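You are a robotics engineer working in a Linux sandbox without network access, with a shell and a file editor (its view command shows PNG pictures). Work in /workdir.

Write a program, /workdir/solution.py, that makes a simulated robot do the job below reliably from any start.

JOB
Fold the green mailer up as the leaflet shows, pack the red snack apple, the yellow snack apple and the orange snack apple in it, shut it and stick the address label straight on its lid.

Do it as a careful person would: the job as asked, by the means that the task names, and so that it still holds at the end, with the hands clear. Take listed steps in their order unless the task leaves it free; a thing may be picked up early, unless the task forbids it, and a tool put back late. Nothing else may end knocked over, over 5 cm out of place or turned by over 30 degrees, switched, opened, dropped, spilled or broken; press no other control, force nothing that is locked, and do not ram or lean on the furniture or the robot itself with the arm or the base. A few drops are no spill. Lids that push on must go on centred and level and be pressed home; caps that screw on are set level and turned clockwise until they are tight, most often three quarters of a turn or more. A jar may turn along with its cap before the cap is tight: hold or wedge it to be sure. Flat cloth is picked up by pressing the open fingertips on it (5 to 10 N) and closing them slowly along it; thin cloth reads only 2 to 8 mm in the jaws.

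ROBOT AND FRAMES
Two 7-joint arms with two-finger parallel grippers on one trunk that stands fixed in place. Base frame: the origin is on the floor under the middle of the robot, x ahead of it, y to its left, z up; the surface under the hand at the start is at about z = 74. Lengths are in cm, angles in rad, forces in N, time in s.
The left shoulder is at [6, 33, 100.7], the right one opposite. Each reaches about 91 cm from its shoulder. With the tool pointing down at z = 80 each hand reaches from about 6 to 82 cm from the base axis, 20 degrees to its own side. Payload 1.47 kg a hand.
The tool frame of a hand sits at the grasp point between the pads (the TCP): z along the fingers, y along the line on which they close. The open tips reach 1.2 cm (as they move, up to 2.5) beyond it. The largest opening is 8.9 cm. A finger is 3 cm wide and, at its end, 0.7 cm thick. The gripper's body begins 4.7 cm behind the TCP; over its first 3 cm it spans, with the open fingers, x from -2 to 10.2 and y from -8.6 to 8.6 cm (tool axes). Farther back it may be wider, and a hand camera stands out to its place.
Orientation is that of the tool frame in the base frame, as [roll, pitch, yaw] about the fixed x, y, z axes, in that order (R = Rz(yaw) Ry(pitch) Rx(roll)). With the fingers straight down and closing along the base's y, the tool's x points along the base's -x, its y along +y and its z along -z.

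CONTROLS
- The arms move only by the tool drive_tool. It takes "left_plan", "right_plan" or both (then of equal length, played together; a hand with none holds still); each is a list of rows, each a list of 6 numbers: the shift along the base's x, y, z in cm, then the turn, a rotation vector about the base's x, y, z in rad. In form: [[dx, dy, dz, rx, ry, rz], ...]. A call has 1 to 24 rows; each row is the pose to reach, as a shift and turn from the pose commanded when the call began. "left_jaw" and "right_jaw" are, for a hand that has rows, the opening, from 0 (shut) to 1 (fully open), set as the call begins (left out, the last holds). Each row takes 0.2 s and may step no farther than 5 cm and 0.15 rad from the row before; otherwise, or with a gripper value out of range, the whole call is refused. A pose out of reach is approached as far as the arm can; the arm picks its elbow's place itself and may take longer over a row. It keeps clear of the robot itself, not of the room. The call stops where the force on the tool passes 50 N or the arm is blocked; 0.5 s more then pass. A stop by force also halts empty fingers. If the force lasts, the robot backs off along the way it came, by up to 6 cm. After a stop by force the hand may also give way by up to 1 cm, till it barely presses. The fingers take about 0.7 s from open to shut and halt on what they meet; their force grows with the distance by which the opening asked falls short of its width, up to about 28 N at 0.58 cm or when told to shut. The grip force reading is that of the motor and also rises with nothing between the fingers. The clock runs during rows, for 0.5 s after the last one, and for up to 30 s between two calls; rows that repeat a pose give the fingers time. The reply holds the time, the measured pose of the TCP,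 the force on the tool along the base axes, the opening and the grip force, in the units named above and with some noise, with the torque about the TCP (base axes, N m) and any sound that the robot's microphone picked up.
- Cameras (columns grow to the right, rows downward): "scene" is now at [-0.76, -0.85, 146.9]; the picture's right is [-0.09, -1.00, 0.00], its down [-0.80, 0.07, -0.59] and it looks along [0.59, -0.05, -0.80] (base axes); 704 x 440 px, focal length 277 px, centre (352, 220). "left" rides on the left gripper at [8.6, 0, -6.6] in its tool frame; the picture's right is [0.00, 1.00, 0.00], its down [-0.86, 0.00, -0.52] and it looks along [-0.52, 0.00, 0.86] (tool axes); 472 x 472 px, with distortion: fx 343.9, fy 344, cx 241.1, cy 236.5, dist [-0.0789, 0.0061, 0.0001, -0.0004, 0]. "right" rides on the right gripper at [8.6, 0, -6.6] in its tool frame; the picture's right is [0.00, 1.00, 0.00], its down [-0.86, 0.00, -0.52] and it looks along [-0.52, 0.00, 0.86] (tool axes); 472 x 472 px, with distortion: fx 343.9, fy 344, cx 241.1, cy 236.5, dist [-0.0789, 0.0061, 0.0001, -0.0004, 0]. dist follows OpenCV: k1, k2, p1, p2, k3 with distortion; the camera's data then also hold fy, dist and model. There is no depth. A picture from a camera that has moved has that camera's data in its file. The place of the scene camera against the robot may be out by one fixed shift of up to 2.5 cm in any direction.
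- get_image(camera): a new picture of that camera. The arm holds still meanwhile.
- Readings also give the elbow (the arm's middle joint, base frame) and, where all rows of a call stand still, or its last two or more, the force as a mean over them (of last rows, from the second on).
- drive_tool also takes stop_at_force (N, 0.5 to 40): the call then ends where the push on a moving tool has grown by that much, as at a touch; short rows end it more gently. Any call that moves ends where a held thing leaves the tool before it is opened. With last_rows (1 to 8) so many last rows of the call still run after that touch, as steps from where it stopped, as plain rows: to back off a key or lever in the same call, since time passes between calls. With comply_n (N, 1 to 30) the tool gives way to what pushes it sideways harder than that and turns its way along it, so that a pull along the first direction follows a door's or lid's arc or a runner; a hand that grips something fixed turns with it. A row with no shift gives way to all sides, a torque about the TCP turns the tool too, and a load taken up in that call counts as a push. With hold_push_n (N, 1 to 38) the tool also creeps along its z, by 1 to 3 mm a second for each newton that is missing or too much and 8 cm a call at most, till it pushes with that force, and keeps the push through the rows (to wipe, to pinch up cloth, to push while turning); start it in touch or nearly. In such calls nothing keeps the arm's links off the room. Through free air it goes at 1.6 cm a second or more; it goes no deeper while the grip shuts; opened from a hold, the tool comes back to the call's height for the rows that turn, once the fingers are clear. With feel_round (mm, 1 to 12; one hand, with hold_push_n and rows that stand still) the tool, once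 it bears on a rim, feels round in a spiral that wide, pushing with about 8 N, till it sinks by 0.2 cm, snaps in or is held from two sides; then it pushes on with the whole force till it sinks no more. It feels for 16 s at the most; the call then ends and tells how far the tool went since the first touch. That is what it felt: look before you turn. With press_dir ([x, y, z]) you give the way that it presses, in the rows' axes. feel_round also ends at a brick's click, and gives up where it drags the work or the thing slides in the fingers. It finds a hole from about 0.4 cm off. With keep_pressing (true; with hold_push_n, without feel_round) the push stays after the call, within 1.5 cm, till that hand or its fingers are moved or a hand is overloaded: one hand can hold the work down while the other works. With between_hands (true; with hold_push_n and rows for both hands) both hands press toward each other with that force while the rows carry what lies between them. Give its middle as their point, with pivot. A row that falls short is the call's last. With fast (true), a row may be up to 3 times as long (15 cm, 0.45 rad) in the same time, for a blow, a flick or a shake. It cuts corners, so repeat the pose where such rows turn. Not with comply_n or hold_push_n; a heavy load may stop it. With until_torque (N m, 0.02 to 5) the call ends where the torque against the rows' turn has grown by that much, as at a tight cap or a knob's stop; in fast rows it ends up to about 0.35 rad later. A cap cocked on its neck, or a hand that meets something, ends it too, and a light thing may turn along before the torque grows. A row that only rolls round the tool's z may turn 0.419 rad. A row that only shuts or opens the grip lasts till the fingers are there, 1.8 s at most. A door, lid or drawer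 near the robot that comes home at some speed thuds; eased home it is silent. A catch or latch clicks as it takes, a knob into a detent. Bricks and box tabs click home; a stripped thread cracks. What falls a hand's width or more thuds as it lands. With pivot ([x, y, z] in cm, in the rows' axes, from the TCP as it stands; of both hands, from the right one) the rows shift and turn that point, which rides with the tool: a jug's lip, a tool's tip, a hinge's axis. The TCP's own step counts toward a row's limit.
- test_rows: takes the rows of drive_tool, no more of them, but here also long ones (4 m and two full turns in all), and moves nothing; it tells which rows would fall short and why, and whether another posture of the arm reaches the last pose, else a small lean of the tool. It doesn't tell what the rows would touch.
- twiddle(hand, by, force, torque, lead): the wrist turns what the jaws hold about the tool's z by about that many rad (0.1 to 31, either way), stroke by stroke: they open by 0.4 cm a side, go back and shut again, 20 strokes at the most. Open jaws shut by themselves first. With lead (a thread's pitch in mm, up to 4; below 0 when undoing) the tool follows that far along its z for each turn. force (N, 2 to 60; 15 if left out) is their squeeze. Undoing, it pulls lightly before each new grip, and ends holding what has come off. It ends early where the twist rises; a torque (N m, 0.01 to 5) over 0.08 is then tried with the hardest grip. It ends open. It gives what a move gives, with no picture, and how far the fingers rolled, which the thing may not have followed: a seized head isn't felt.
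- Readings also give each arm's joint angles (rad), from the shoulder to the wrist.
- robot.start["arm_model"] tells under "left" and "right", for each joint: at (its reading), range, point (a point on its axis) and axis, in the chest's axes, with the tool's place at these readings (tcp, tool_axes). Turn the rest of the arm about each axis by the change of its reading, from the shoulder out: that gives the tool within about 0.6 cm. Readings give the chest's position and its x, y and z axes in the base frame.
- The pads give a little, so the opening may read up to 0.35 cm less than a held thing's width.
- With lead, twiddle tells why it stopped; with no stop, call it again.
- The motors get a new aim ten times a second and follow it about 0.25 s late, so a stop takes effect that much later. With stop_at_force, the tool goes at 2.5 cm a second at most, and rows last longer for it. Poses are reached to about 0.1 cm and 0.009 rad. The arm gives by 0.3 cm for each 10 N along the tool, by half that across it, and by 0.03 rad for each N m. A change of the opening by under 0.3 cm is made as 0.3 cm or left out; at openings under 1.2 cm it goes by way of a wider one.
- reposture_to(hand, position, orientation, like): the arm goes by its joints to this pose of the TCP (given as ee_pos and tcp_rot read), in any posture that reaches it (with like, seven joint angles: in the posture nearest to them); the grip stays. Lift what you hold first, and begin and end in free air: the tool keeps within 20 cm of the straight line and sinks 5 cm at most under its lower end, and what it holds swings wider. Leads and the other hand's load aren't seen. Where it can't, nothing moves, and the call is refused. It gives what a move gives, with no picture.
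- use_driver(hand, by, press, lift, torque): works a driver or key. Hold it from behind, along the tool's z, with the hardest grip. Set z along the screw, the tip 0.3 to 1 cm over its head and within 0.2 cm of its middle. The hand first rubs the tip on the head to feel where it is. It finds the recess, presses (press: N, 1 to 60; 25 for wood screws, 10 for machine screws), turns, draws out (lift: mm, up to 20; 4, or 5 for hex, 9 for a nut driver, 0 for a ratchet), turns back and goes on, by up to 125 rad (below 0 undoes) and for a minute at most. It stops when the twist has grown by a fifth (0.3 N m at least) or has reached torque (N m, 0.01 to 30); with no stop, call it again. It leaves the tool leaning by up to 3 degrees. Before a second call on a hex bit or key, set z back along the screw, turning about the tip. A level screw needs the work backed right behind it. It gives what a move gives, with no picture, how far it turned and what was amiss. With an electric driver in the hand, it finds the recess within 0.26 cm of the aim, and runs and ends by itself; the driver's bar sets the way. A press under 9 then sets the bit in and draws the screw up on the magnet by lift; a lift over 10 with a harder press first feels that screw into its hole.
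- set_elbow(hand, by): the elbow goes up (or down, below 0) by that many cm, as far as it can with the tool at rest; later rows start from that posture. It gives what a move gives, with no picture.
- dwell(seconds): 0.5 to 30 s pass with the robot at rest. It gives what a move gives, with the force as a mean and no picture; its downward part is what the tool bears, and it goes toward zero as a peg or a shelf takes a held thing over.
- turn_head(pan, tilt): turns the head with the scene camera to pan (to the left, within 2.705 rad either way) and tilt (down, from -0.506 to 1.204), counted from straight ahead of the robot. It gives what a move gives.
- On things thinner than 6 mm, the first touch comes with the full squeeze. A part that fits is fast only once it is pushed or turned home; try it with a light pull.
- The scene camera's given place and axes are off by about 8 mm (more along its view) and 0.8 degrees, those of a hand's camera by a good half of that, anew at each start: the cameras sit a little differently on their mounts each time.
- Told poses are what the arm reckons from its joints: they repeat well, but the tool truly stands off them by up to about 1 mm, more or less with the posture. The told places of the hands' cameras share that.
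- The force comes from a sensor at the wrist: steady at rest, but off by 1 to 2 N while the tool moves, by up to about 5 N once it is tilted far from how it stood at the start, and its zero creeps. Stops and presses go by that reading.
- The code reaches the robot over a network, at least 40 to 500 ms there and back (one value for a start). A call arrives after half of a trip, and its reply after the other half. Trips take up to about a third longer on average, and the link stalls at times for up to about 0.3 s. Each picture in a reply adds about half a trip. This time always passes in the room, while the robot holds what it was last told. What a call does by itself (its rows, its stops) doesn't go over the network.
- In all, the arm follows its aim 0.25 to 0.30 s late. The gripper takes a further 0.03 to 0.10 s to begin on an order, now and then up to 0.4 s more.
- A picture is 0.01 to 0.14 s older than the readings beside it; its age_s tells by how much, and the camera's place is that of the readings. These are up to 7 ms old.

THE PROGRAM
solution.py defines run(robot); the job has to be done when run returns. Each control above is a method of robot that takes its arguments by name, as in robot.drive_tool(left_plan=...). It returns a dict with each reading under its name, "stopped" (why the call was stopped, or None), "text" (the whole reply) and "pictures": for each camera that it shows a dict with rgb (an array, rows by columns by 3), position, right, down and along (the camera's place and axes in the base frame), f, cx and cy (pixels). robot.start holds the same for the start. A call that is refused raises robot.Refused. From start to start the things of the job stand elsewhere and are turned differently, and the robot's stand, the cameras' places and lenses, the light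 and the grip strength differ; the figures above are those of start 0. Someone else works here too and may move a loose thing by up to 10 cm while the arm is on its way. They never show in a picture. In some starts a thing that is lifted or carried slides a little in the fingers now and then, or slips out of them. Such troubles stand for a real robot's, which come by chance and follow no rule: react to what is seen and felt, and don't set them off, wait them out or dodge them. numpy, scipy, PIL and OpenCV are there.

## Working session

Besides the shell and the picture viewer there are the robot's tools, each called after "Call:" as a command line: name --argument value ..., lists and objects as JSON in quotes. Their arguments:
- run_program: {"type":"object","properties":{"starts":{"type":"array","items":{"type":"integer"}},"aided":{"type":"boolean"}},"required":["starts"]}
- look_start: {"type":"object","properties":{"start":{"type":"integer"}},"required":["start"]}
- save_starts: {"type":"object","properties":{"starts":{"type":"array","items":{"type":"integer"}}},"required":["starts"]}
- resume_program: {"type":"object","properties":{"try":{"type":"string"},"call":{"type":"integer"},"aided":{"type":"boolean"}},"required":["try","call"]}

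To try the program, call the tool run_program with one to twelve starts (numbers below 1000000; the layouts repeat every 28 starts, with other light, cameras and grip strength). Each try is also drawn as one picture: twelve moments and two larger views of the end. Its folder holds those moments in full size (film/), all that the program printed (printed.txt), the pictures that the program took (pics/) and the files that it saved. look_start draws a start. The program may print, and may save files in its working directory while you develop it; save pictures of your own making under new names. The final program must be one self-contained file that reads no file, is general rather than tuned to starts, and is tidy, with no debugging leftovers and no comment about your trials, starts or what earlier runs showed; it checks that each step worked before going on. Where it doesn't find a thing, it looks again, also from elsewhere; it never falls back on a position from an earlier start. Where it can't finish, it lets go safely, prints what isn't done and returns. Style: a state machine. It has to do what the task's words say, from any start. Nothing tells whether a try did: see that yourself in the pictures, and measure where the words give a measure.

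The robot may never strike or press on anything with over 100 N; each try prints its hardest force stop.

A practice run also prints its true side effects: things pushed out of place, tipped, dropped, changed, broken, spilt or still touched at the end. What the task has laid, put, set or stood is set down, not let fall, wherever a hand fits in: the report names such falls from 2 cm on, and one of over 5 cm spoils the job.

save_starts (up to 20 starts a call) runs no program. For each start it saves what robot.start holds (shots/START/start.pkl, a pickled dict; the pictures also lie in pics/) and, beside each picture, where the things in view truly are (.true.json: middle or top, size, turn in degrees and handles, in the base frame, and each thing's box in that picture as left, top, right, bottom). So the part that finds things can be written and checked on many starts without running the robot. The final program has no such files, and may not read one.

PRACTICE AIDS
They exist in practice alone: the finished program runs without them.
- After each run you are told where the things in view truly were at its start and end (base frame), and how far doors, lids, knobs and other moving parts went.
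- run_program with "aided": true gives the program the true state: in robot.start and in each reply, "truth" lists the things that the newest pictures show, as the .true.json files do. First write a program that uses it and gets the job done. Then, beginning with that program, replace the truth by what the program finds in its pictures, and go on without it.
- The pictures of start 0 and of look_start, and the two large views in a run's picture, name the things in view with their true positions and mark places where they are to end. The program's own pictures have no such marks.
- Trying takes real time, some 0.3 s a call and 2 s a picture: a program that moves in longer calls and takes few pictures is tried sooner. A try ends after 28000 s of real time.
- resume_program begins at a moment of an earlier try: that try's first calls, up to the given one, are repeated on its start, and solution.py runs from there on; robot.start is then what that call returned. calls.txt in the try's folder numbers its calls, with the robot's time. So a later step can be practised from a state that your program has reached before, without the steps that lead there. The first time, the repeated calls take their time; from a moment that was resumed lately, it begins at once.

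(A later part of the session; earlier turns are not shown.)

```bash
cd /workdir; ls; ls runs | tail -30; wc -l src/*
```

```text
__pycache__
dev
pics
runs
shots
solution.py
src
src_ctx10a
src_ctx11a
src_ctx11b
src_ctx5
src_ctx6
src_ctx8
src_ctx9a
start0
050_start2
050_start24
050_start6
050_start8
050_start9
051_start32
051_start33
051_start39
051_start41
051_start44
051_start45
051_start46
051_start48
051_start49
051_start50
051_start53
051_start54
052_start45
053_start28
053_start29
053_start31
053_start37
053_start38
053_start40
053_start42
053_start43
053_start47
053_start51
053_start55
053_start74
   414 src/a_core.py
   452 src/b_sight.py
   523 src/c_moves.py
   376 src/d_plan.py
   571 src/e_job.py
  2336 total
```

```bash
cd /workdir; cat src/a_core.py
```

```text
"""Folds the mailer, packs the three apples, shuts the lid and sticks the label on it."""
import collections
import contextlib
import functools
import heapq
import itertools
import math
import re

import cv2
import numpy as np
from scipy.optimize import least_squares
from scipy.spatial import cKDTree
from scipy.spatial.transform import Rotation

X, Y, UP = np.eye(3)
OPEN = 8.89
TABLE = 74.0


class Trouble(Exception):
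    """A step did not go as planned. It may name an earlier step to go back to."""

    def __init__(self, what, back_to=None):
        super().__init__(what)
        self.back_to = back_to


# ---------------------------------------------------------------- geometry

def vec(*values):
    return np.array(values, float)


def sin(degrees):
    return math.sin(math.radians(degrees))


def cos(degrees):
    return math.cos(math.radians(degrees))


def signed(degrees):
    return (degrees + 180) % 360 - 180


def norm(v):
    return float(np.linalg.norm(v))


def unit(v):
    return np.asarray(v, float) / norm(v)


def leading(checks):
    return sum(1 for _ in itertools.takewhile(bool, checks))


def spin(rotvec):
    return Rotation.from_rotvec(rotvec).as_matrix()


def rot(axis, degrees):
    return spin(unit(axis) * math.radians(degrees))


def turn_between(first, second):
    return Rotation.from_matrix(second @ first.T).as_rotvec()


def axes(fingers, camera):
    """Tool axes from the direction of the fingers and the side that the camera is on."""
    z = unit(fingers)
    x = unit(np.asarray(camera, float) - z * (z @ camera))
    return np.column_stack([x, np.cross(z, x), z])


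def tip_reach(gap):
    """How far the fingertips stand out beyond the TCP at an opening."""
    return math.sqrt(5.5 ** 2 - (gap / 2 - 0.9) ** 2) - 2.99


class Pose:
    """Place and axes of a tool in the base frame."""

    def __init__(self, p, R):
        self.p, self.R = np.asarray(p, float), R

    def __add__(self, shift):
        return Pose(self.p + shift, self.R)

    def back(self, distance):
        return self + -distance * self.R[:, 2]

    def near(self, other, distance, radians):
        return norm(self.p - other.p) < distance and norm(turn_between(self.R, other.R)) < radians

    def turned(self, centre, R):
        return Pose(centre + R @ (self.p - centre), R @ self.R)

    def carried(self, start, end):
        """This pose, taken along as another one goes from start to end."""
        return self.turned(start.p, end.R @ start.R.T) + (end.p - start.p)

    def steps_to(self, goal, step, turn):
        rotvec = turn_between(self.R, goal.R)
        n = max(1, math.ceil(max(norm(goal.p - self.p) / step, norm(rotvec) / turn) - 1e-6))
        return [Pose(self.p + (goal.p - self.p) * i / n, spin(rotvec * i / n) @ self.R)
                for i in range(1, n + 1)]


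ORIGIN = Pose(np.zeros(3), np.eye(3))


class Frame:
    """A level frame; mirrored (side -1), it lets one set of moves serve both sides."""

    def __init__(self, x, y, yaw, side=1, z=TABLE):
        self.x, self.y, self.yaw = x, y, yaw
        self.origin = vec(x, y, z)
        self.R = rot(UP, yaw) * vec(side, 1, 1)

    def side(self, side):
        return Frame(self.x, self.y, self.yaw, side)

    def near(self, other, distance, degrees):
        return norm(self.origin - other.origin) < distance and abs(signed(self.yaw - other.yaw)) < degrees

    def point(self, *local):
        return self.origin + self.R @ vec(*local)

    def along(self, *local):
        return self.R @ vec(*local)

    def local(self, point):
        return (np.asarray(point) - self.origin) @ self.R

    def tip(self, point, fingers, camera, gap=0.0, pad=None):
        """The pose with the fingertips, or the tip on the side named by pad, at a point."""
        R = axes(self.along(*fingers), self.along(*camera))
        p = self.point(*point) - R[:, 2] * tip_reach(gap)
        if pad is not None:
            p -= R[:, 1] * np.sign(R[:, 1] @ self.along(*pad)) * gap / 2
        return Pose(p, R)

    def touch(self, point, normal, fingers, camera):
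        """The pose with the leading corner of the shut fingertips at a point of a face."""
        R = axes(fingers, camera)
        lead = R[:, :2] @ (vec(1.45, 0.7) * np.clip(8 * normal @ R[:, :2], -1, 1))
        return self.tip(vec(*point) + lead, fingers, camera)


# ---------------------------------------------------------------- the arms

@functools.lru_cache
def hand_shape(gap):
    """Points on the fingers, the camera and the wrist, in the tool frame."""
    reach, half = tip_reach(gap), gap / 2
    finger = [(half + 0.7, reach), (half + 1, reach - 2.5), (half + 2.2, reach - 4.3), (half + 3.7, reach - 5.8),
              (max(half + 4.1, 5.5), -7), (max(half + 2.5, 5.5), -9)]
    points = [(x, side * y, z) for x in (-1.6, 1.6) for side in (-1, 1) for y, z in finger]
    points += itertools.product((6.5, 10.2), (-2.3, 2.3), (-4.7, -7.4, -10))
    points += [(4.6 * cos(a), 4.6 * sin(a), z) for a in range(0, 360, 45) for z in range(-30, -9, 4)]
    return np.array(points)


def hand_points(pose, gap):
    return hand_shape(round(gap, 1)) @ pose.R.T + pose.p


class Kinematics:
    """Forward and inverse kinematics of one arm."""

    def __init__(self, model, chest):
        self.at = np.array(model['at'])
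        self.limits = np.array(model['range'])
        self.points = np.array(model['point']) + chest
        self.axes = np.array([unit(a) for a in model['axis']])
        self.tool = Pose(np.array(model['tcp']) + chest, np.array(model['tool_axes']).T)

    def chain(self, q):
        R, shift, points, joint_axes = np.eye(3), np.zeros(3), [], []
        for point, axis, turn in zip(self.points, self.axes, spin(self.axes * (q - self.at)[:, None])):
            points.append(R @ point + shift)
            joint_axes.append(R @ axis)
            shift = shift + R @ (point - turn @ point)
            R = R @ turn
        return Pose(R @ self.tool.p + shift, R @ self.tool.R), np.array(points), np.array(joint_axes)

    def refine(self, goal, q, rounds):
        """Damped steps toward the goal that also bring the elbow upright."""
        for left in range(rounds, -1, -1):
            now, points, joint_axes = self.chain(q)
            error = np.r_[(goal.p - now.p) / 30, turn_between(now.R, goal.R)]
            if left == 0:
                return q, norm(error)
            J = np.r_[np.cross(joint_axes, now.p - points).T / 30, joint_axes.T]
            inverse = J.T @ np.linalg.inv(J @ J.T + 1e-3 * np.eye(6))
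            upright = -0.4 * q[2] * np.eye(7)[2] * (left > 3)
            dq = inverse @ error + upright - inverse @ (J @ upright)
            q = q + dq / max(1, np.abs(dq).max() / 0.4)
            q[:6] = np.clip(q[:6], self.limits[:6, 0] + 0.03, self.limits[:6, 1] - 0.03)

    def posture(self, goal):
        """Joint angles at the goal with the elbow up and the wrist bent down, or None."""
        reach = goal.p - self.points[0]
        heading = math.atan2(reach[1], reach[0]) * self.axes[0][2]
        for roll in (0.0, 1.2, -1.2, 2.4, -2.4):
            q = vec(heading, 0.2, 0, 1.5, roll, 1.1, 0)
            twist = self.chain(q)[0].R.T @ goal.R
            q[6] = -math.atan2(twist[1, 0] - twist[0, 1], twist[0, 0] + twist[1, 1]) * np.sign(
                -self.axes[6] @ self.tool.R[:, 2])
            q, error = self.refine(goal, q, 22)
            if error < 5e-3 and q[5] > 0:
                q[6] = (q[6] + math.pi) % (2 * math.pi) - math.pi
                return q
        return None

    def passes(self, way, spare=0.13):
        """How many of these poses the arm gets through, with that much room left in its joints."""
        q = self.posture(way[0])
        if q is None:
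            return 0
        for count, (start, end) in enumerate(zip(way[:1] + way, way)):
            for pose in start.steps_to(end, 6, 0.25):
                q, error = self.refine(pose, q, 4)
                if error > 0.01 or q[3] < 0.72 or min(3.08 - q[3], q[5] - 0.02, *(3.05 - np.abs(q[[4, 6]]))) < spare:
                    return count
        return len(way)

    def follows(self, way, spare=0.13):
        return self.passes(way, spare) == len(way)


class Arm:
    """One arm: its readings, and the rows that take it somewhere."""

    def __init__(self, bot, name, model, chest):
        self.bot, self.name = bot, name
        self.side = 1 if name == 'right' else -1
        self.kinematics = Kinematics(model, chest)
        self.shoulder = self.kinematics.points[0]
        self.aim, self.jaw = self.pose, OPEN

    def reading(self, key):
        return np.array(self.bot.reply[f'{self.name}_{key}'], float)

    @property
    def pose(self):
        return Pose(self.reading('ee_pos'), Rotation.from_euler('xyz', self.reading('tcp_rot')).as_matrix())

    @property
    def force(self):
        return self.reading('wrist_force')

    @property
    def gap(self):
        return float(self.reading('finger_gap'))

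    @property
    def tip(self):
        return self.pose.back(-tip_reach(self.gap)).p

    @property
    def links(self):
        """Points along the arm, from its shoulder to its fingers."""
        joints = np.r_[self.kinematics.chain(self.reading('joint angles'))[1], [self.pose.back(5).p]]
        return np.concatenate([np.linspace(start, end, 8) for start, end in zip(joints, joints[1:])])

    def line(self, *way, step=3.0, turn=0.14):
        """Rows straight through the given poses."""
        rows = [self.aim]
        for pose in way:
            rows += rows[-1].steps_to(pose, step, turn)
        return rows[1:]

    def route(self, goal, *via):
        """Rows through free air: the TCP passes the via points while the joints turn evenly."""
        first, last = self.reading('joint angles'), self.kinematics.posture(goal)
        if last is None:
            raise Trouble(f'the {self.name} arm cannot reach {goal.p.round()}')
        last[6] = np.clip(last[6], -3.0, 3.0)
        points = np.array([self.aim.p, *via, goal.p])
        run = np.r_[0, np.cumsum(np.linalg.norm(np.diff(points, axis=0), axis=1))]
        shares = np.linspace(0, 1, 61)
        turns = [self.kinematics.chain(first + s * (last - first))[0].R for s in shares]
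        off_first, off_last = turn_between(turns[0], self.aim.R), turn_between(turns[-1], goal.R)
        dense = [Pose([np.interp(s * run[-1], run, points[:, i]) for i in range(3)],
                      spin((1 - s) * off_first + s * off_last) @ R) for s, R in zip(shares, turns)]
        cost = np.r_[0, np.cumsum([max(norm(b.p - a.p) / 4.8, norm(turn_between(a.R, b.R)) / 0.146) + 1e-9
                                   for a, b in zip(dense, dense[1:])])]
        rows = []
        for place in np.interp(np.linspace(0, cost[-1], math.ceil(cost[-1]) + 1)[1:], cost, np.arange(61)):
            i = min(int(place), 59)
            a, b, share = dense[i], dense[i + 1], place - i
            rows.append(Pose(a.p + share * (b.p - a.p), spin(share * turn_between(a.R, b.R)) @ a.R))
        return rows

    def free_route(self, goal, *via, gap=None):
        """The route to a goal, or a detour where that would brush against something."""
        def room(poses):
            return self.bot.clearance(self, np.concatenate(
                [hand_points(pose, max(self.gap, gap or 0)) for pose in poses]))

        start, end = self.aim.p, goal.p
        outward = -self.side * Y
        shifts = [size * unit(way) for size in (6, 12, 18) for way in (UP, outward, -X, UP + outward, outward - X, X)]
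        detours = [via] + [detour for shift in shifts
                           for detour in ([(start + end) / 2 + shift], [start + shift, end + shift])]
        enough, routes = min(2.5, room([self.aim, goal]) - 0.3), []
        for detour in detours:
            rows = self.route(goal, *detour)
            strain = leading(not self.kinematics.follows(rows[1:-1] or rows, spare) for spare in (0.13, 0.02))
            routes.append((min(room(rows), enough) - 20 * strain, rows))
            if routes[-1][0] >= enough:
                break
        return max(routes, key=lambda route: route[0])[1]

    def move(self, *way, gap=None, step=3.0, turn=0.14, **options):
        return self.bot.play({self: self.line(*way, step=step, turn=turn)}, {self: gap}, **options)

    def travel(self, goal, *via, gap=None):
        self.bot.travel({self: self.free_route(goal, *via, gap=gap)}, gap)

    def swing_to(self, goal):
        """Goes to a pose by the joints, and so brings the elbow upright."""
        self.bot.reply = self.bot.ask('reposture_to', hand=self.name, position=goal.p.tolist(),
                                      orientation=Rotation.from_matrix(goal.R).as_euler('xyz').tolist(),
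                                      like=self.kinematics.posture(goal).tolist())
        self.aim = self.pose

    def raise_elbow(self):
        """Brings an elbow that has wandered to the side upright again."""
        _, lift, roll = self.reading('joint angles')[:3]
        if abs(math.sin(lift) * math.sin(roll)) > 0.2:
            self.bot.reply = self.bot.ask('set_elbow', hand=self.name, by=8)
            self.aim = self.pose

    def grip(self, gap):
        return self.bot.play({self: [self.aim]}, {self: gap})

    def press(self, pose, force):
        """Sets the fingertips down at a pose and bears on them with that force."""
        self.move(pose + 0.5 * UP)
        idle = self.force[2]
        self.move(pose + -0.2 * UP, step=0.25)
        self.bear(idle + force)

    def bear(self, force):
        """Goes down or up a little till the upward force on the tool reads about so much."""
        for _ in range(5):
            miss = force - self.force[2]
            if abs(miss) < 2.5:
                return
            self.move(self.aim + -UP * np.clip(miss / 32, -0.3, 0.3))


class Bot:
    """Both arms, played together."""

    def __init__(self, robot, clearance):
        self.robot, self.reply, self.clearance, self.clicks = robot, robot.start, clearance, 0
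        chest = np.array(robot.start['chest position'])
        self.left, self.right = self.arms = [
            Arm(self, name, robot.start['arm_model'][name], chest) for name in ('left', 'right')]

    def other(self, arm):
        return self.left if arm is self.right else self.right

    def ask(self, control, **arguments):
        """Uses a control, and listens for the clicks of the mailer's tabs."""
        reply = getattr(self.robot, control)(**arguments)
        self.clicks += reply['text'].partition('heard:')[2].split('\n')[0].count('click')
        return reply

    def play(self, plans, gaps=None, **options):
        """Runs the rows, and tells whether a touch that was asked for ended them. Any other stop is trouble,
        unless card has only sprung out of open jaws, or an arm that touches nothing has lagged at its goal."""
        count = max(map(len, plans.values()))
        plans = {arm: (plan + plan[-1:] * count)[:count] for arm, plan in plans.items()}
        call = dict(options)
        for arm, plan in plans.items():
            call[f'{arm.name}_plan'] = [np.r_[pose.p - arm.aim.p, turn_between(arm.aim.R, pose.R)].tolist()
                                        for pose in plan[:24]]
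            if gaps and gaps.get(arm) is not None:
                arm.jaw = gaps[arm]
                call[f'{arm.name}_jaw'] = min(1.0, arm.jaw / OPEN)
        self.reply = self.ask('drive_tool', **call)
        stopped, done = self.reply['stopped'] or '', min(count, 24)
        short = [arm.name for arm, plan in plans.items() if not arm.pose.near(plan[done - 1], 2.0, 0.1)]
        for arm in self.arms if stopped else plans:
            arm.aim = arm.pose if stopped or short else plans[arm][done - 1]
        named = [arm for arm in self.arms if f'{arm.name} hand' in stopped] or plans
        sprung = 'left the tool' in stopped and all(arm.jaw > 1 for arm in named)
        lagged = 'blocked' in stopped and not short and all(norm(arm.force) < 8 for arm in named)
        if sprung and (row := re.search(r'row (\d+)', stopped)):
            done = min(int(row[1]), done)
            return self.play({arm: arm.line(plan[done - 1]) + plan[done:] for arm, plan in plans.items()},
                             gaps, **options)
        if stopped and 'stop_at_force' in options and not re.search('limit|blocked|left the tool', stopped):
            return True
        if short or stopped and not (sprung or lagged):
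            raise Trouble(stopped or f'the {short[0]} arm fell short')
        return done < count and self.play(
            {arm: arm.line(plan[done], step=4.9, turn=0.149) + plan[done + 1:] for arm, plan in plans.items()},
            **options)

    def travel(self, plans, gap=None):
        """Runs rows through free air, and there makes up for what stops have shifted the arms' aims."""
        self.play(plans, dict.fromkeys(plans, gap))
        if any(norm(arm.pose.p - arm.aim.p) > 0.15 for arm in plans):
            self.reply = self.ask('dwell', seconds=0.5)
            for arm in plans:
                arm.aim = arm.pose
```

```bash
cd /workdir; cat src/e_job.py | head -330
```

```text
# ---------------------------------------------------------------- the job

class Job:
    """The state machine. Each state does one step and checks it; the next one follows unless it names another."""

    TRIES = 4

    def __init__(self, robot):
        self.robot, self.bot = robot, Bot(robot, self.clearance)
        self.eyes, (self.left, self.right) = Eyes(self.bot), self.bot.arms
        self.mishaps = Trouble, robot.Refused, ValueError, IndexError, cv2.error
        self.room = self.plan = None
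        self.worker, self.holder, self.hold_at = self.right, None, None
        self.apples, self.packed, self.load = [], 0, None
        self.pinch, self.labelled = None, False
        left, right = (lambda step, arm=arm: functools.partial(step, arm) for arm in self.bot.arms)
        self.states = {
            'survey': self.survey, 'slide': self.slide, 'back wall': self.back_wall, 'front wall': self.front_wall,
            'right ears': right(self.ears), 'left ears': left(self.ears),
            'left flap': left(self.flap), 'left latch': left(self.latch),
            'right flap': right(self.flap), 'right latch': right(self.latch),
            'place': self.place, 'pack': self.pack, 'right wing': self.right_wing, 'left wing': self.left_wing,
            'tuck': self.tuck, 'crease': self.crease, 'shut': self.shut,
            'peel': self.peel, 'stick': self.stick, 'smooth': self.smooth}

    def run(self, state='survey'):
        names, failures = [*self.states, 'done'], collections.Counter()
        while state != 'done':
            try:
                state = self.states[state]() or names[names.index(state) + 1]
            except self.mishaps as trouble:
                print(f'{state}: {trouble}')
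                failures[state] += 1
                self.back_off()
                if failures[state] == self.TRIES:
                    self.put_label_back()
                    print('Not done:', ', '.join(names[names.index(state):-1]))
                    return
                state = getattr(trouble, 'back_to', None) or state
        print('The mailer is folded, packed, shut and labelled.')

    # Moving about and looking.

    def clearance(self, arm, points):
        """How near points of this arm's hand come to anything that is known."""
        other = self.bot.other(arm)
        gaps = [apart(points, hand_points(other.pose, other.gap)) - 5]
        gaps += [apart(points, [(*apple, TABLE + APPLE)]) - APPLE for apple in self.apples]
        if self.room:
            gaps += [self.room.clearance(points), apart(points, MAILER.surface(self.eyes.state))]
        return min(gaps)

    def stand_aside(self, *arms):
        for arm in arms or self.bot.arms:
            if arm is self.holder:
                self.let_go()
            if norm(arm.aim.p - aside(arm).p) > 2:
                arm.travel(aside(arm))

    def look(self, hand, *loose):
        self.worker = hand
        lookout(hand, self.eyes.box)
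        return self.eyes.track([hand], loose)

    def approach(self, poise, arms, *loose):
        """Goes to poses near the mailer and looks, till the mailer lies where it was expected."""
        for _ in range(3):
            expected = self.eyes.box
            poise(expected)
            if self.eyes.track(arms, loose).near(expected, 1.5, 5):
                return self.eyes.box
        raise Trouble('the mailer does not stay in its place')

    def angle(self, hinge):
        return self.eyes.state[hinge]

    def expect(self, hinge, low, high, back_to=None):
        if not low <= self.angle(hinge) <= high:
            name = hinge if isinstance(hinge, str) else f'{"right" if hinge[1] > 0 else "left"} {hinge[0]}'
            raise Trouble(f'the {name} panel stands at {self.angle(hinge):.0f} degrees', back_to)

    def careful(self):
        return contextlib.suppress(*self.mishaps)

    def back_off(self):
        """Takes the hands away, sets a carried apple down and looks at what has become of the mailer."""
        for arm in self.bot.arms:
            if arm is not self.holder and arm.pose.p[2] < TABLE + 26:
                with self.careful():
                    if arm.gap < 2 and not (self.pinch and arm is self.left):
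                        arm.grip(3)
                    arm.move(arm.aim.back(8), arm.aim.back(10) + 4 * UP)
        with self.careful():
            if self.holder:
                self.let_go()
        with self.careful():
            if self.load:
                self.park('pack' if self.angle(('outer', 1)) > 80 else 'slide')
        with self.careful():
            self.stand_aside()
            if self.plan:
                self.eyes.track([])
        with self.careful():
            if self.plan:
                self.look(self.worker)
                self.stand_aside()

    def put_label_back(self):
        if self.pinch:
            with self.careful():
                grip = label_grip(self.room.feeder, self.pinch) + UP
                self.left.travel(grip + 10 * UP)
                self.left.move(grip, step=1)
                self.left.grip(4)
                self.left.move(grip.back(8))
                self.stand_aside()

    # Holding the mailer by its lid.

    def hold(self, arm, station):
        if self.holder is not arm:
            if self.holder:
                self.stand_aside(self.holder)
            box = self.approach(lambda box: poise_at_lid(arm, box, self.angle('back'), self.angle('lid')),
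                                [arm], 'back')
            self.holder, self.hold_at = arm, (box, self.angle('back'), self.angle('lid'))
            grip_lid(arm, *self.hold_at)
        if not 0.12 < arm.gap < 0.6:
            raise Trouble('the lid is not between the fingers')
        if not station.near(self.hold_at[0], 3, 8):
            self.stand_aside(self.bot.other(arm))
        self.hold_at = (station, *self.hold_at[1:])
        arm.move(lid_grip(arm, *self.hold_at), step=1.5)
        self.eyes.state = placed(self.eyes.state, station)

    def let_go(self):
        """Eases the back wall to where it will stay by itself, and leaves the lid."""
        arm, self.holder = self.holder, None
        for shape in (self.eyes.state, *self.eyes.shapes):
            shape['wing', 1] = min(shape['wing', 1], LID_CREASED['wing', 1])
            if shape['back'] > 80 > max(shape['outer', 1], shape['outer', -1]):
                shape.update(BACK_UP)
        if self.hold_at and 0.12 < arm.gap < 0.6:
            box, back, lid = self.hold_at
            arm.move(*[lid_grip(arm, box, angle, lid) for angle in np.linspace(back, self.angle('back'), 5)], step=1.5)
        leave_lid(arm)

    def ready(self, stage, *loose):
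        """Makes room for a stage, brings the mailer there by its lid and looks at it.
        If it is not where the hand has put it, the lid has slid in the fingers and is gripped anew."""
        self.clear_way(stage)
        hand, station = self.plan.hands[stage], self.plan.stations[stage]
        self.hold(self.bot.other(hand), station)
        if not self.look(hand, *loose).near(station, 0.8, 2.2):
            self.let_go()
            self.hold(self.bot.other(hand), station)
            self.look(hand, *loose)
        return self.eyes.box

    # The other things on the table.

    def inside(self, apple):
        return self.angle(('outer', 1)) > 80 and (np.abs(self.eyes.box.local((*apple, 0))[:2]) < (10, 6.5)).all()

    def loose_apples(self, view):
        return [apple for apple in spot_apples(view, self.eyes.state)
                if self.room.on_table(apple) and not self.inside(apple)]

    def find_apples(self):
        """Looks for the apples that are not packed: with the head, and then with the hands."""
        self.stand_aside(self.right)
        self.apples = self.loose_apples(self.eyes.view('scene'))
        for arm, (x, y) in itertools.product((self.right, self.left), ((12, -45), (32, -40), (32, -12), (8, -15))):
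            if len(self.apples) + self.packed >= 3:
                return
            pose = viewpoint(arm, self.room, vec(self.room.edge(0) + x, y * arm.side, TABLE), 130, 30)
            if pose:
                self.stand_aside()
                arm.travel(pose, gap=OPEN)
                self.apples += [apple for apple in self.loose_apples(self.eyes.view(arm.name))
                                if all(norm(apple - known) > 4 for known in self.apples)]
        if len(self.apples) + self.packed < 3:
            raise Trouble('an apple is missing')

    def check_table(self, stage):
        """Looks whether an apple or the feeder has been moved. If so, finds it and plans anew. Gives the picture."""
        view = self.eyes.view('scene')
        feeder_moved = feeder_has_left(view, placed(self.eyes.state, self.room.feeder), self.bot.arms)
        if len(self.apples) + self.packed < 3 or self.apples and any(
                all(norm(apple - known) > 4 for known in self.apples) for apple in self.loose_apples(view)):
            self.find_apples()
        if feeder_moved:
            self.stand_aside()
            if label := spot_label(self.eyes.view('scene'), self.eyes.state):
                self.room.feeder = frame_of(label)
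                self.plan.lay_out(stage, None if stage == 'slide' else self.eyes.box)
        return view

    def reachable(self, arm, poses):
        """The first of these poses at an apple that the arm reaches from above without touching anything."""
        return next((pose for pose in poses if self.clearance(arm, np.concatenate(
            [hand_points(pose.back(distance), OPEN) for distance in (0, 2, 5)])) > 0.8
            and arm.kinematics.follows([pose + 11 * UP, pose.back(6), pose])), None)

    def grip_for(self, apple, tool, off):
        """An arm that can take this apple and its pose there, or None."""
        return next(((arm, grip) for arm in (self.right, self.left)
                     if (grip := self.reachable(arm, apple_grips(arm, apple, tool, off)))), None)

    def pick(self, choice, tool, off=0.0):
        """Takes the first of these apples that a hand can get at, after a close look at it."""
        known = self.apples
        for apple in choice:
            self.apples = [other for other in known if other is not apple]
            if way := self.grip_for(apple, tool, off):
                break
        for _ in range(3):
            if not way:
                raise Trouble('an apple is out of reach')
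            arm, grip = way
            if arm is self.left:
                self.stand_aside()
            elif arm is self.holder:
                self.let_go()
            arm.travel(grip + 11 * UP, gap=OPEN)
            seen = [place for place in self.loose_apples(self.eyes.view(arm.name))
                    if all(norm(place - other) > 3 for other in self.apples)]
            if not seen:
                raise Trouble('an apple is not where it was')
            place = min(seen, key=lambda place: norm(place - apple))
            shift, apple = vec(*(place - apple), 0), place
            if norm(shift) < 2:
                self.load = arm, grip.R
                take_apple(arm, grip + shift)
                return self.check_load()
            way = self.grip_for(apple, tool, off)
        raise Trouble('an apple does not stay in its place')

    def check_load(self):
        arm = self.load[0]
        if not 4.3 < arm.gap < 6.3:
            self.load = None
            raise Trouble('there is no apple in the hand')
        return arm

    def park(self, stage):
        arm, tool = self.check_load(), self.load[1]
        for place in self.plan.parking_places(arm.pose.p[:2], self.apples, stage)[:60]:
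            put = self.reachable(arm, apple_grips(arm, place, tool, leans=[0]))
            if put:
                arm.travel(put + 9 * UP)
                set_apple_down(self.check_load(), put, 2.5, 2.5)
                self.load, self.apples = None, self.apples + [place]
                arm.move(put + 11 * UP)
                return
        raise Trouble('there is no place to park an apple')

    def clear_way(self, stage):
        """Parks the apples that stand where a stage needs room."""
        self.check_table(stage)
        while blocking := [apple for apple in self.apples if not self.plan.free_stages(apple, stage)]:
            self.pick(sorted(blocking, key=lambda apple: apple[1]), axes(-UP, X))
            self.park(stage)

    # The states that fold the box.

    def survey(self):
        """Finds everything, and the errors of the cameras, and plans the work."""
        for arm in self.bot.arms:
            with self.careful():
                arm.swing_to(aside(arm))
        self.stand_aside()
        for pan, tilt in ((None, None), (-0.1, 0.9), (0.3, 0.8), (-0.4, 0.8)):
            if tilt:
                self.robot.turn_head(pan=pan, tilt=tilt)
            views = [self.eyes.view('scene')]
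            blank, label = spot_blank(views[0], self.eyes.state), spot_label(views[0], self.eyes.state)
            if blank and label:
                break
        else:
            raise Trouble('the blank or the label is not in sight')
        self.eyes.state.update(blank)
        self.room = Room(views[0], self.eyes.state, label, spot_apples(views[0], self.eyes.state))
        for arm in self.bot.arms:
            for heading, height in ((205, 27), (320, 20), (80, 27)):
                if pose := viewpoint(arm, self.room, self.eyes.box.point(*PIVOT), heading, height):
                    arm.travel(pose, gap=OPEN)
                    views.append(self.eyes.view(arm.name))
            self.stand_aside(arm)
        self.eyes.calibrate(views)
        label = spot_label(views[0], self.eyes.state) or label
        self.room = Room(views[0], self.eyes.state, label, spot_apples(views[0], self.eyes.state))
        self.find_apples()
        self.plan = Plan(self.bot, self.room)

    def slide(self):
        """Brings the flat blank to the table's edge, with its lid away from the robot."""
        self.check_table('slide')
        strokes = self.plan.slide(self.eyes.box)
        self.clear_way('slide')
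        for fingers, way in strokes:
            self.stand_aside()
            blank = self.approach(functools.partial(poise_at_notches, self.bot, fingers), self.bot.arms)
            if not blank.near(way[0], 3, 8):
                raise Trouble('the blank is not where it should be')
            steer_blank(self.bot, fingers, blend(blank, way[1]) + way[2:])
            self.eyes.state = placed(self.eyes.state, way[-1])
            self.eyes.track(self.bot.arms)
        if not self.eyes.box.near(self.plan.stations['back wall'], 1.5, 4):
            raise Trouble('the blank did not follow the fingers')

    def back_wall(self):
        if self.angle('back') < 40:
            self.clear_way('back wall')
            hand = self.plan.hands['back wall']
            helper = self.bot.other(hand)
            blank = self.approach(functools.partial(poise_at_tuck, hand, helper), [helper])
            if not blank.near(self.plan.stations['back wall'], 2, 6) and self.angle('back') < 10:
                raise Trouble('the blank has been moved', 'slide')
            self.eyes.foresee(BACK_UP, {'back': 25}, loose=['back'])
            get_under_tuck(hand, helper, blank, 12.8 + self.room.edge(blank.y) - blank.x)
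            sweep_back_wall(hand, helper, blank)
            self.eyes.track([helper])
        self.expect('back', 40, 75)

    def front_wall(self):
        self.clear_way('front wall')
        hand, station = self.plan.hands['front wall'], self.plan.stations['front wall']
```

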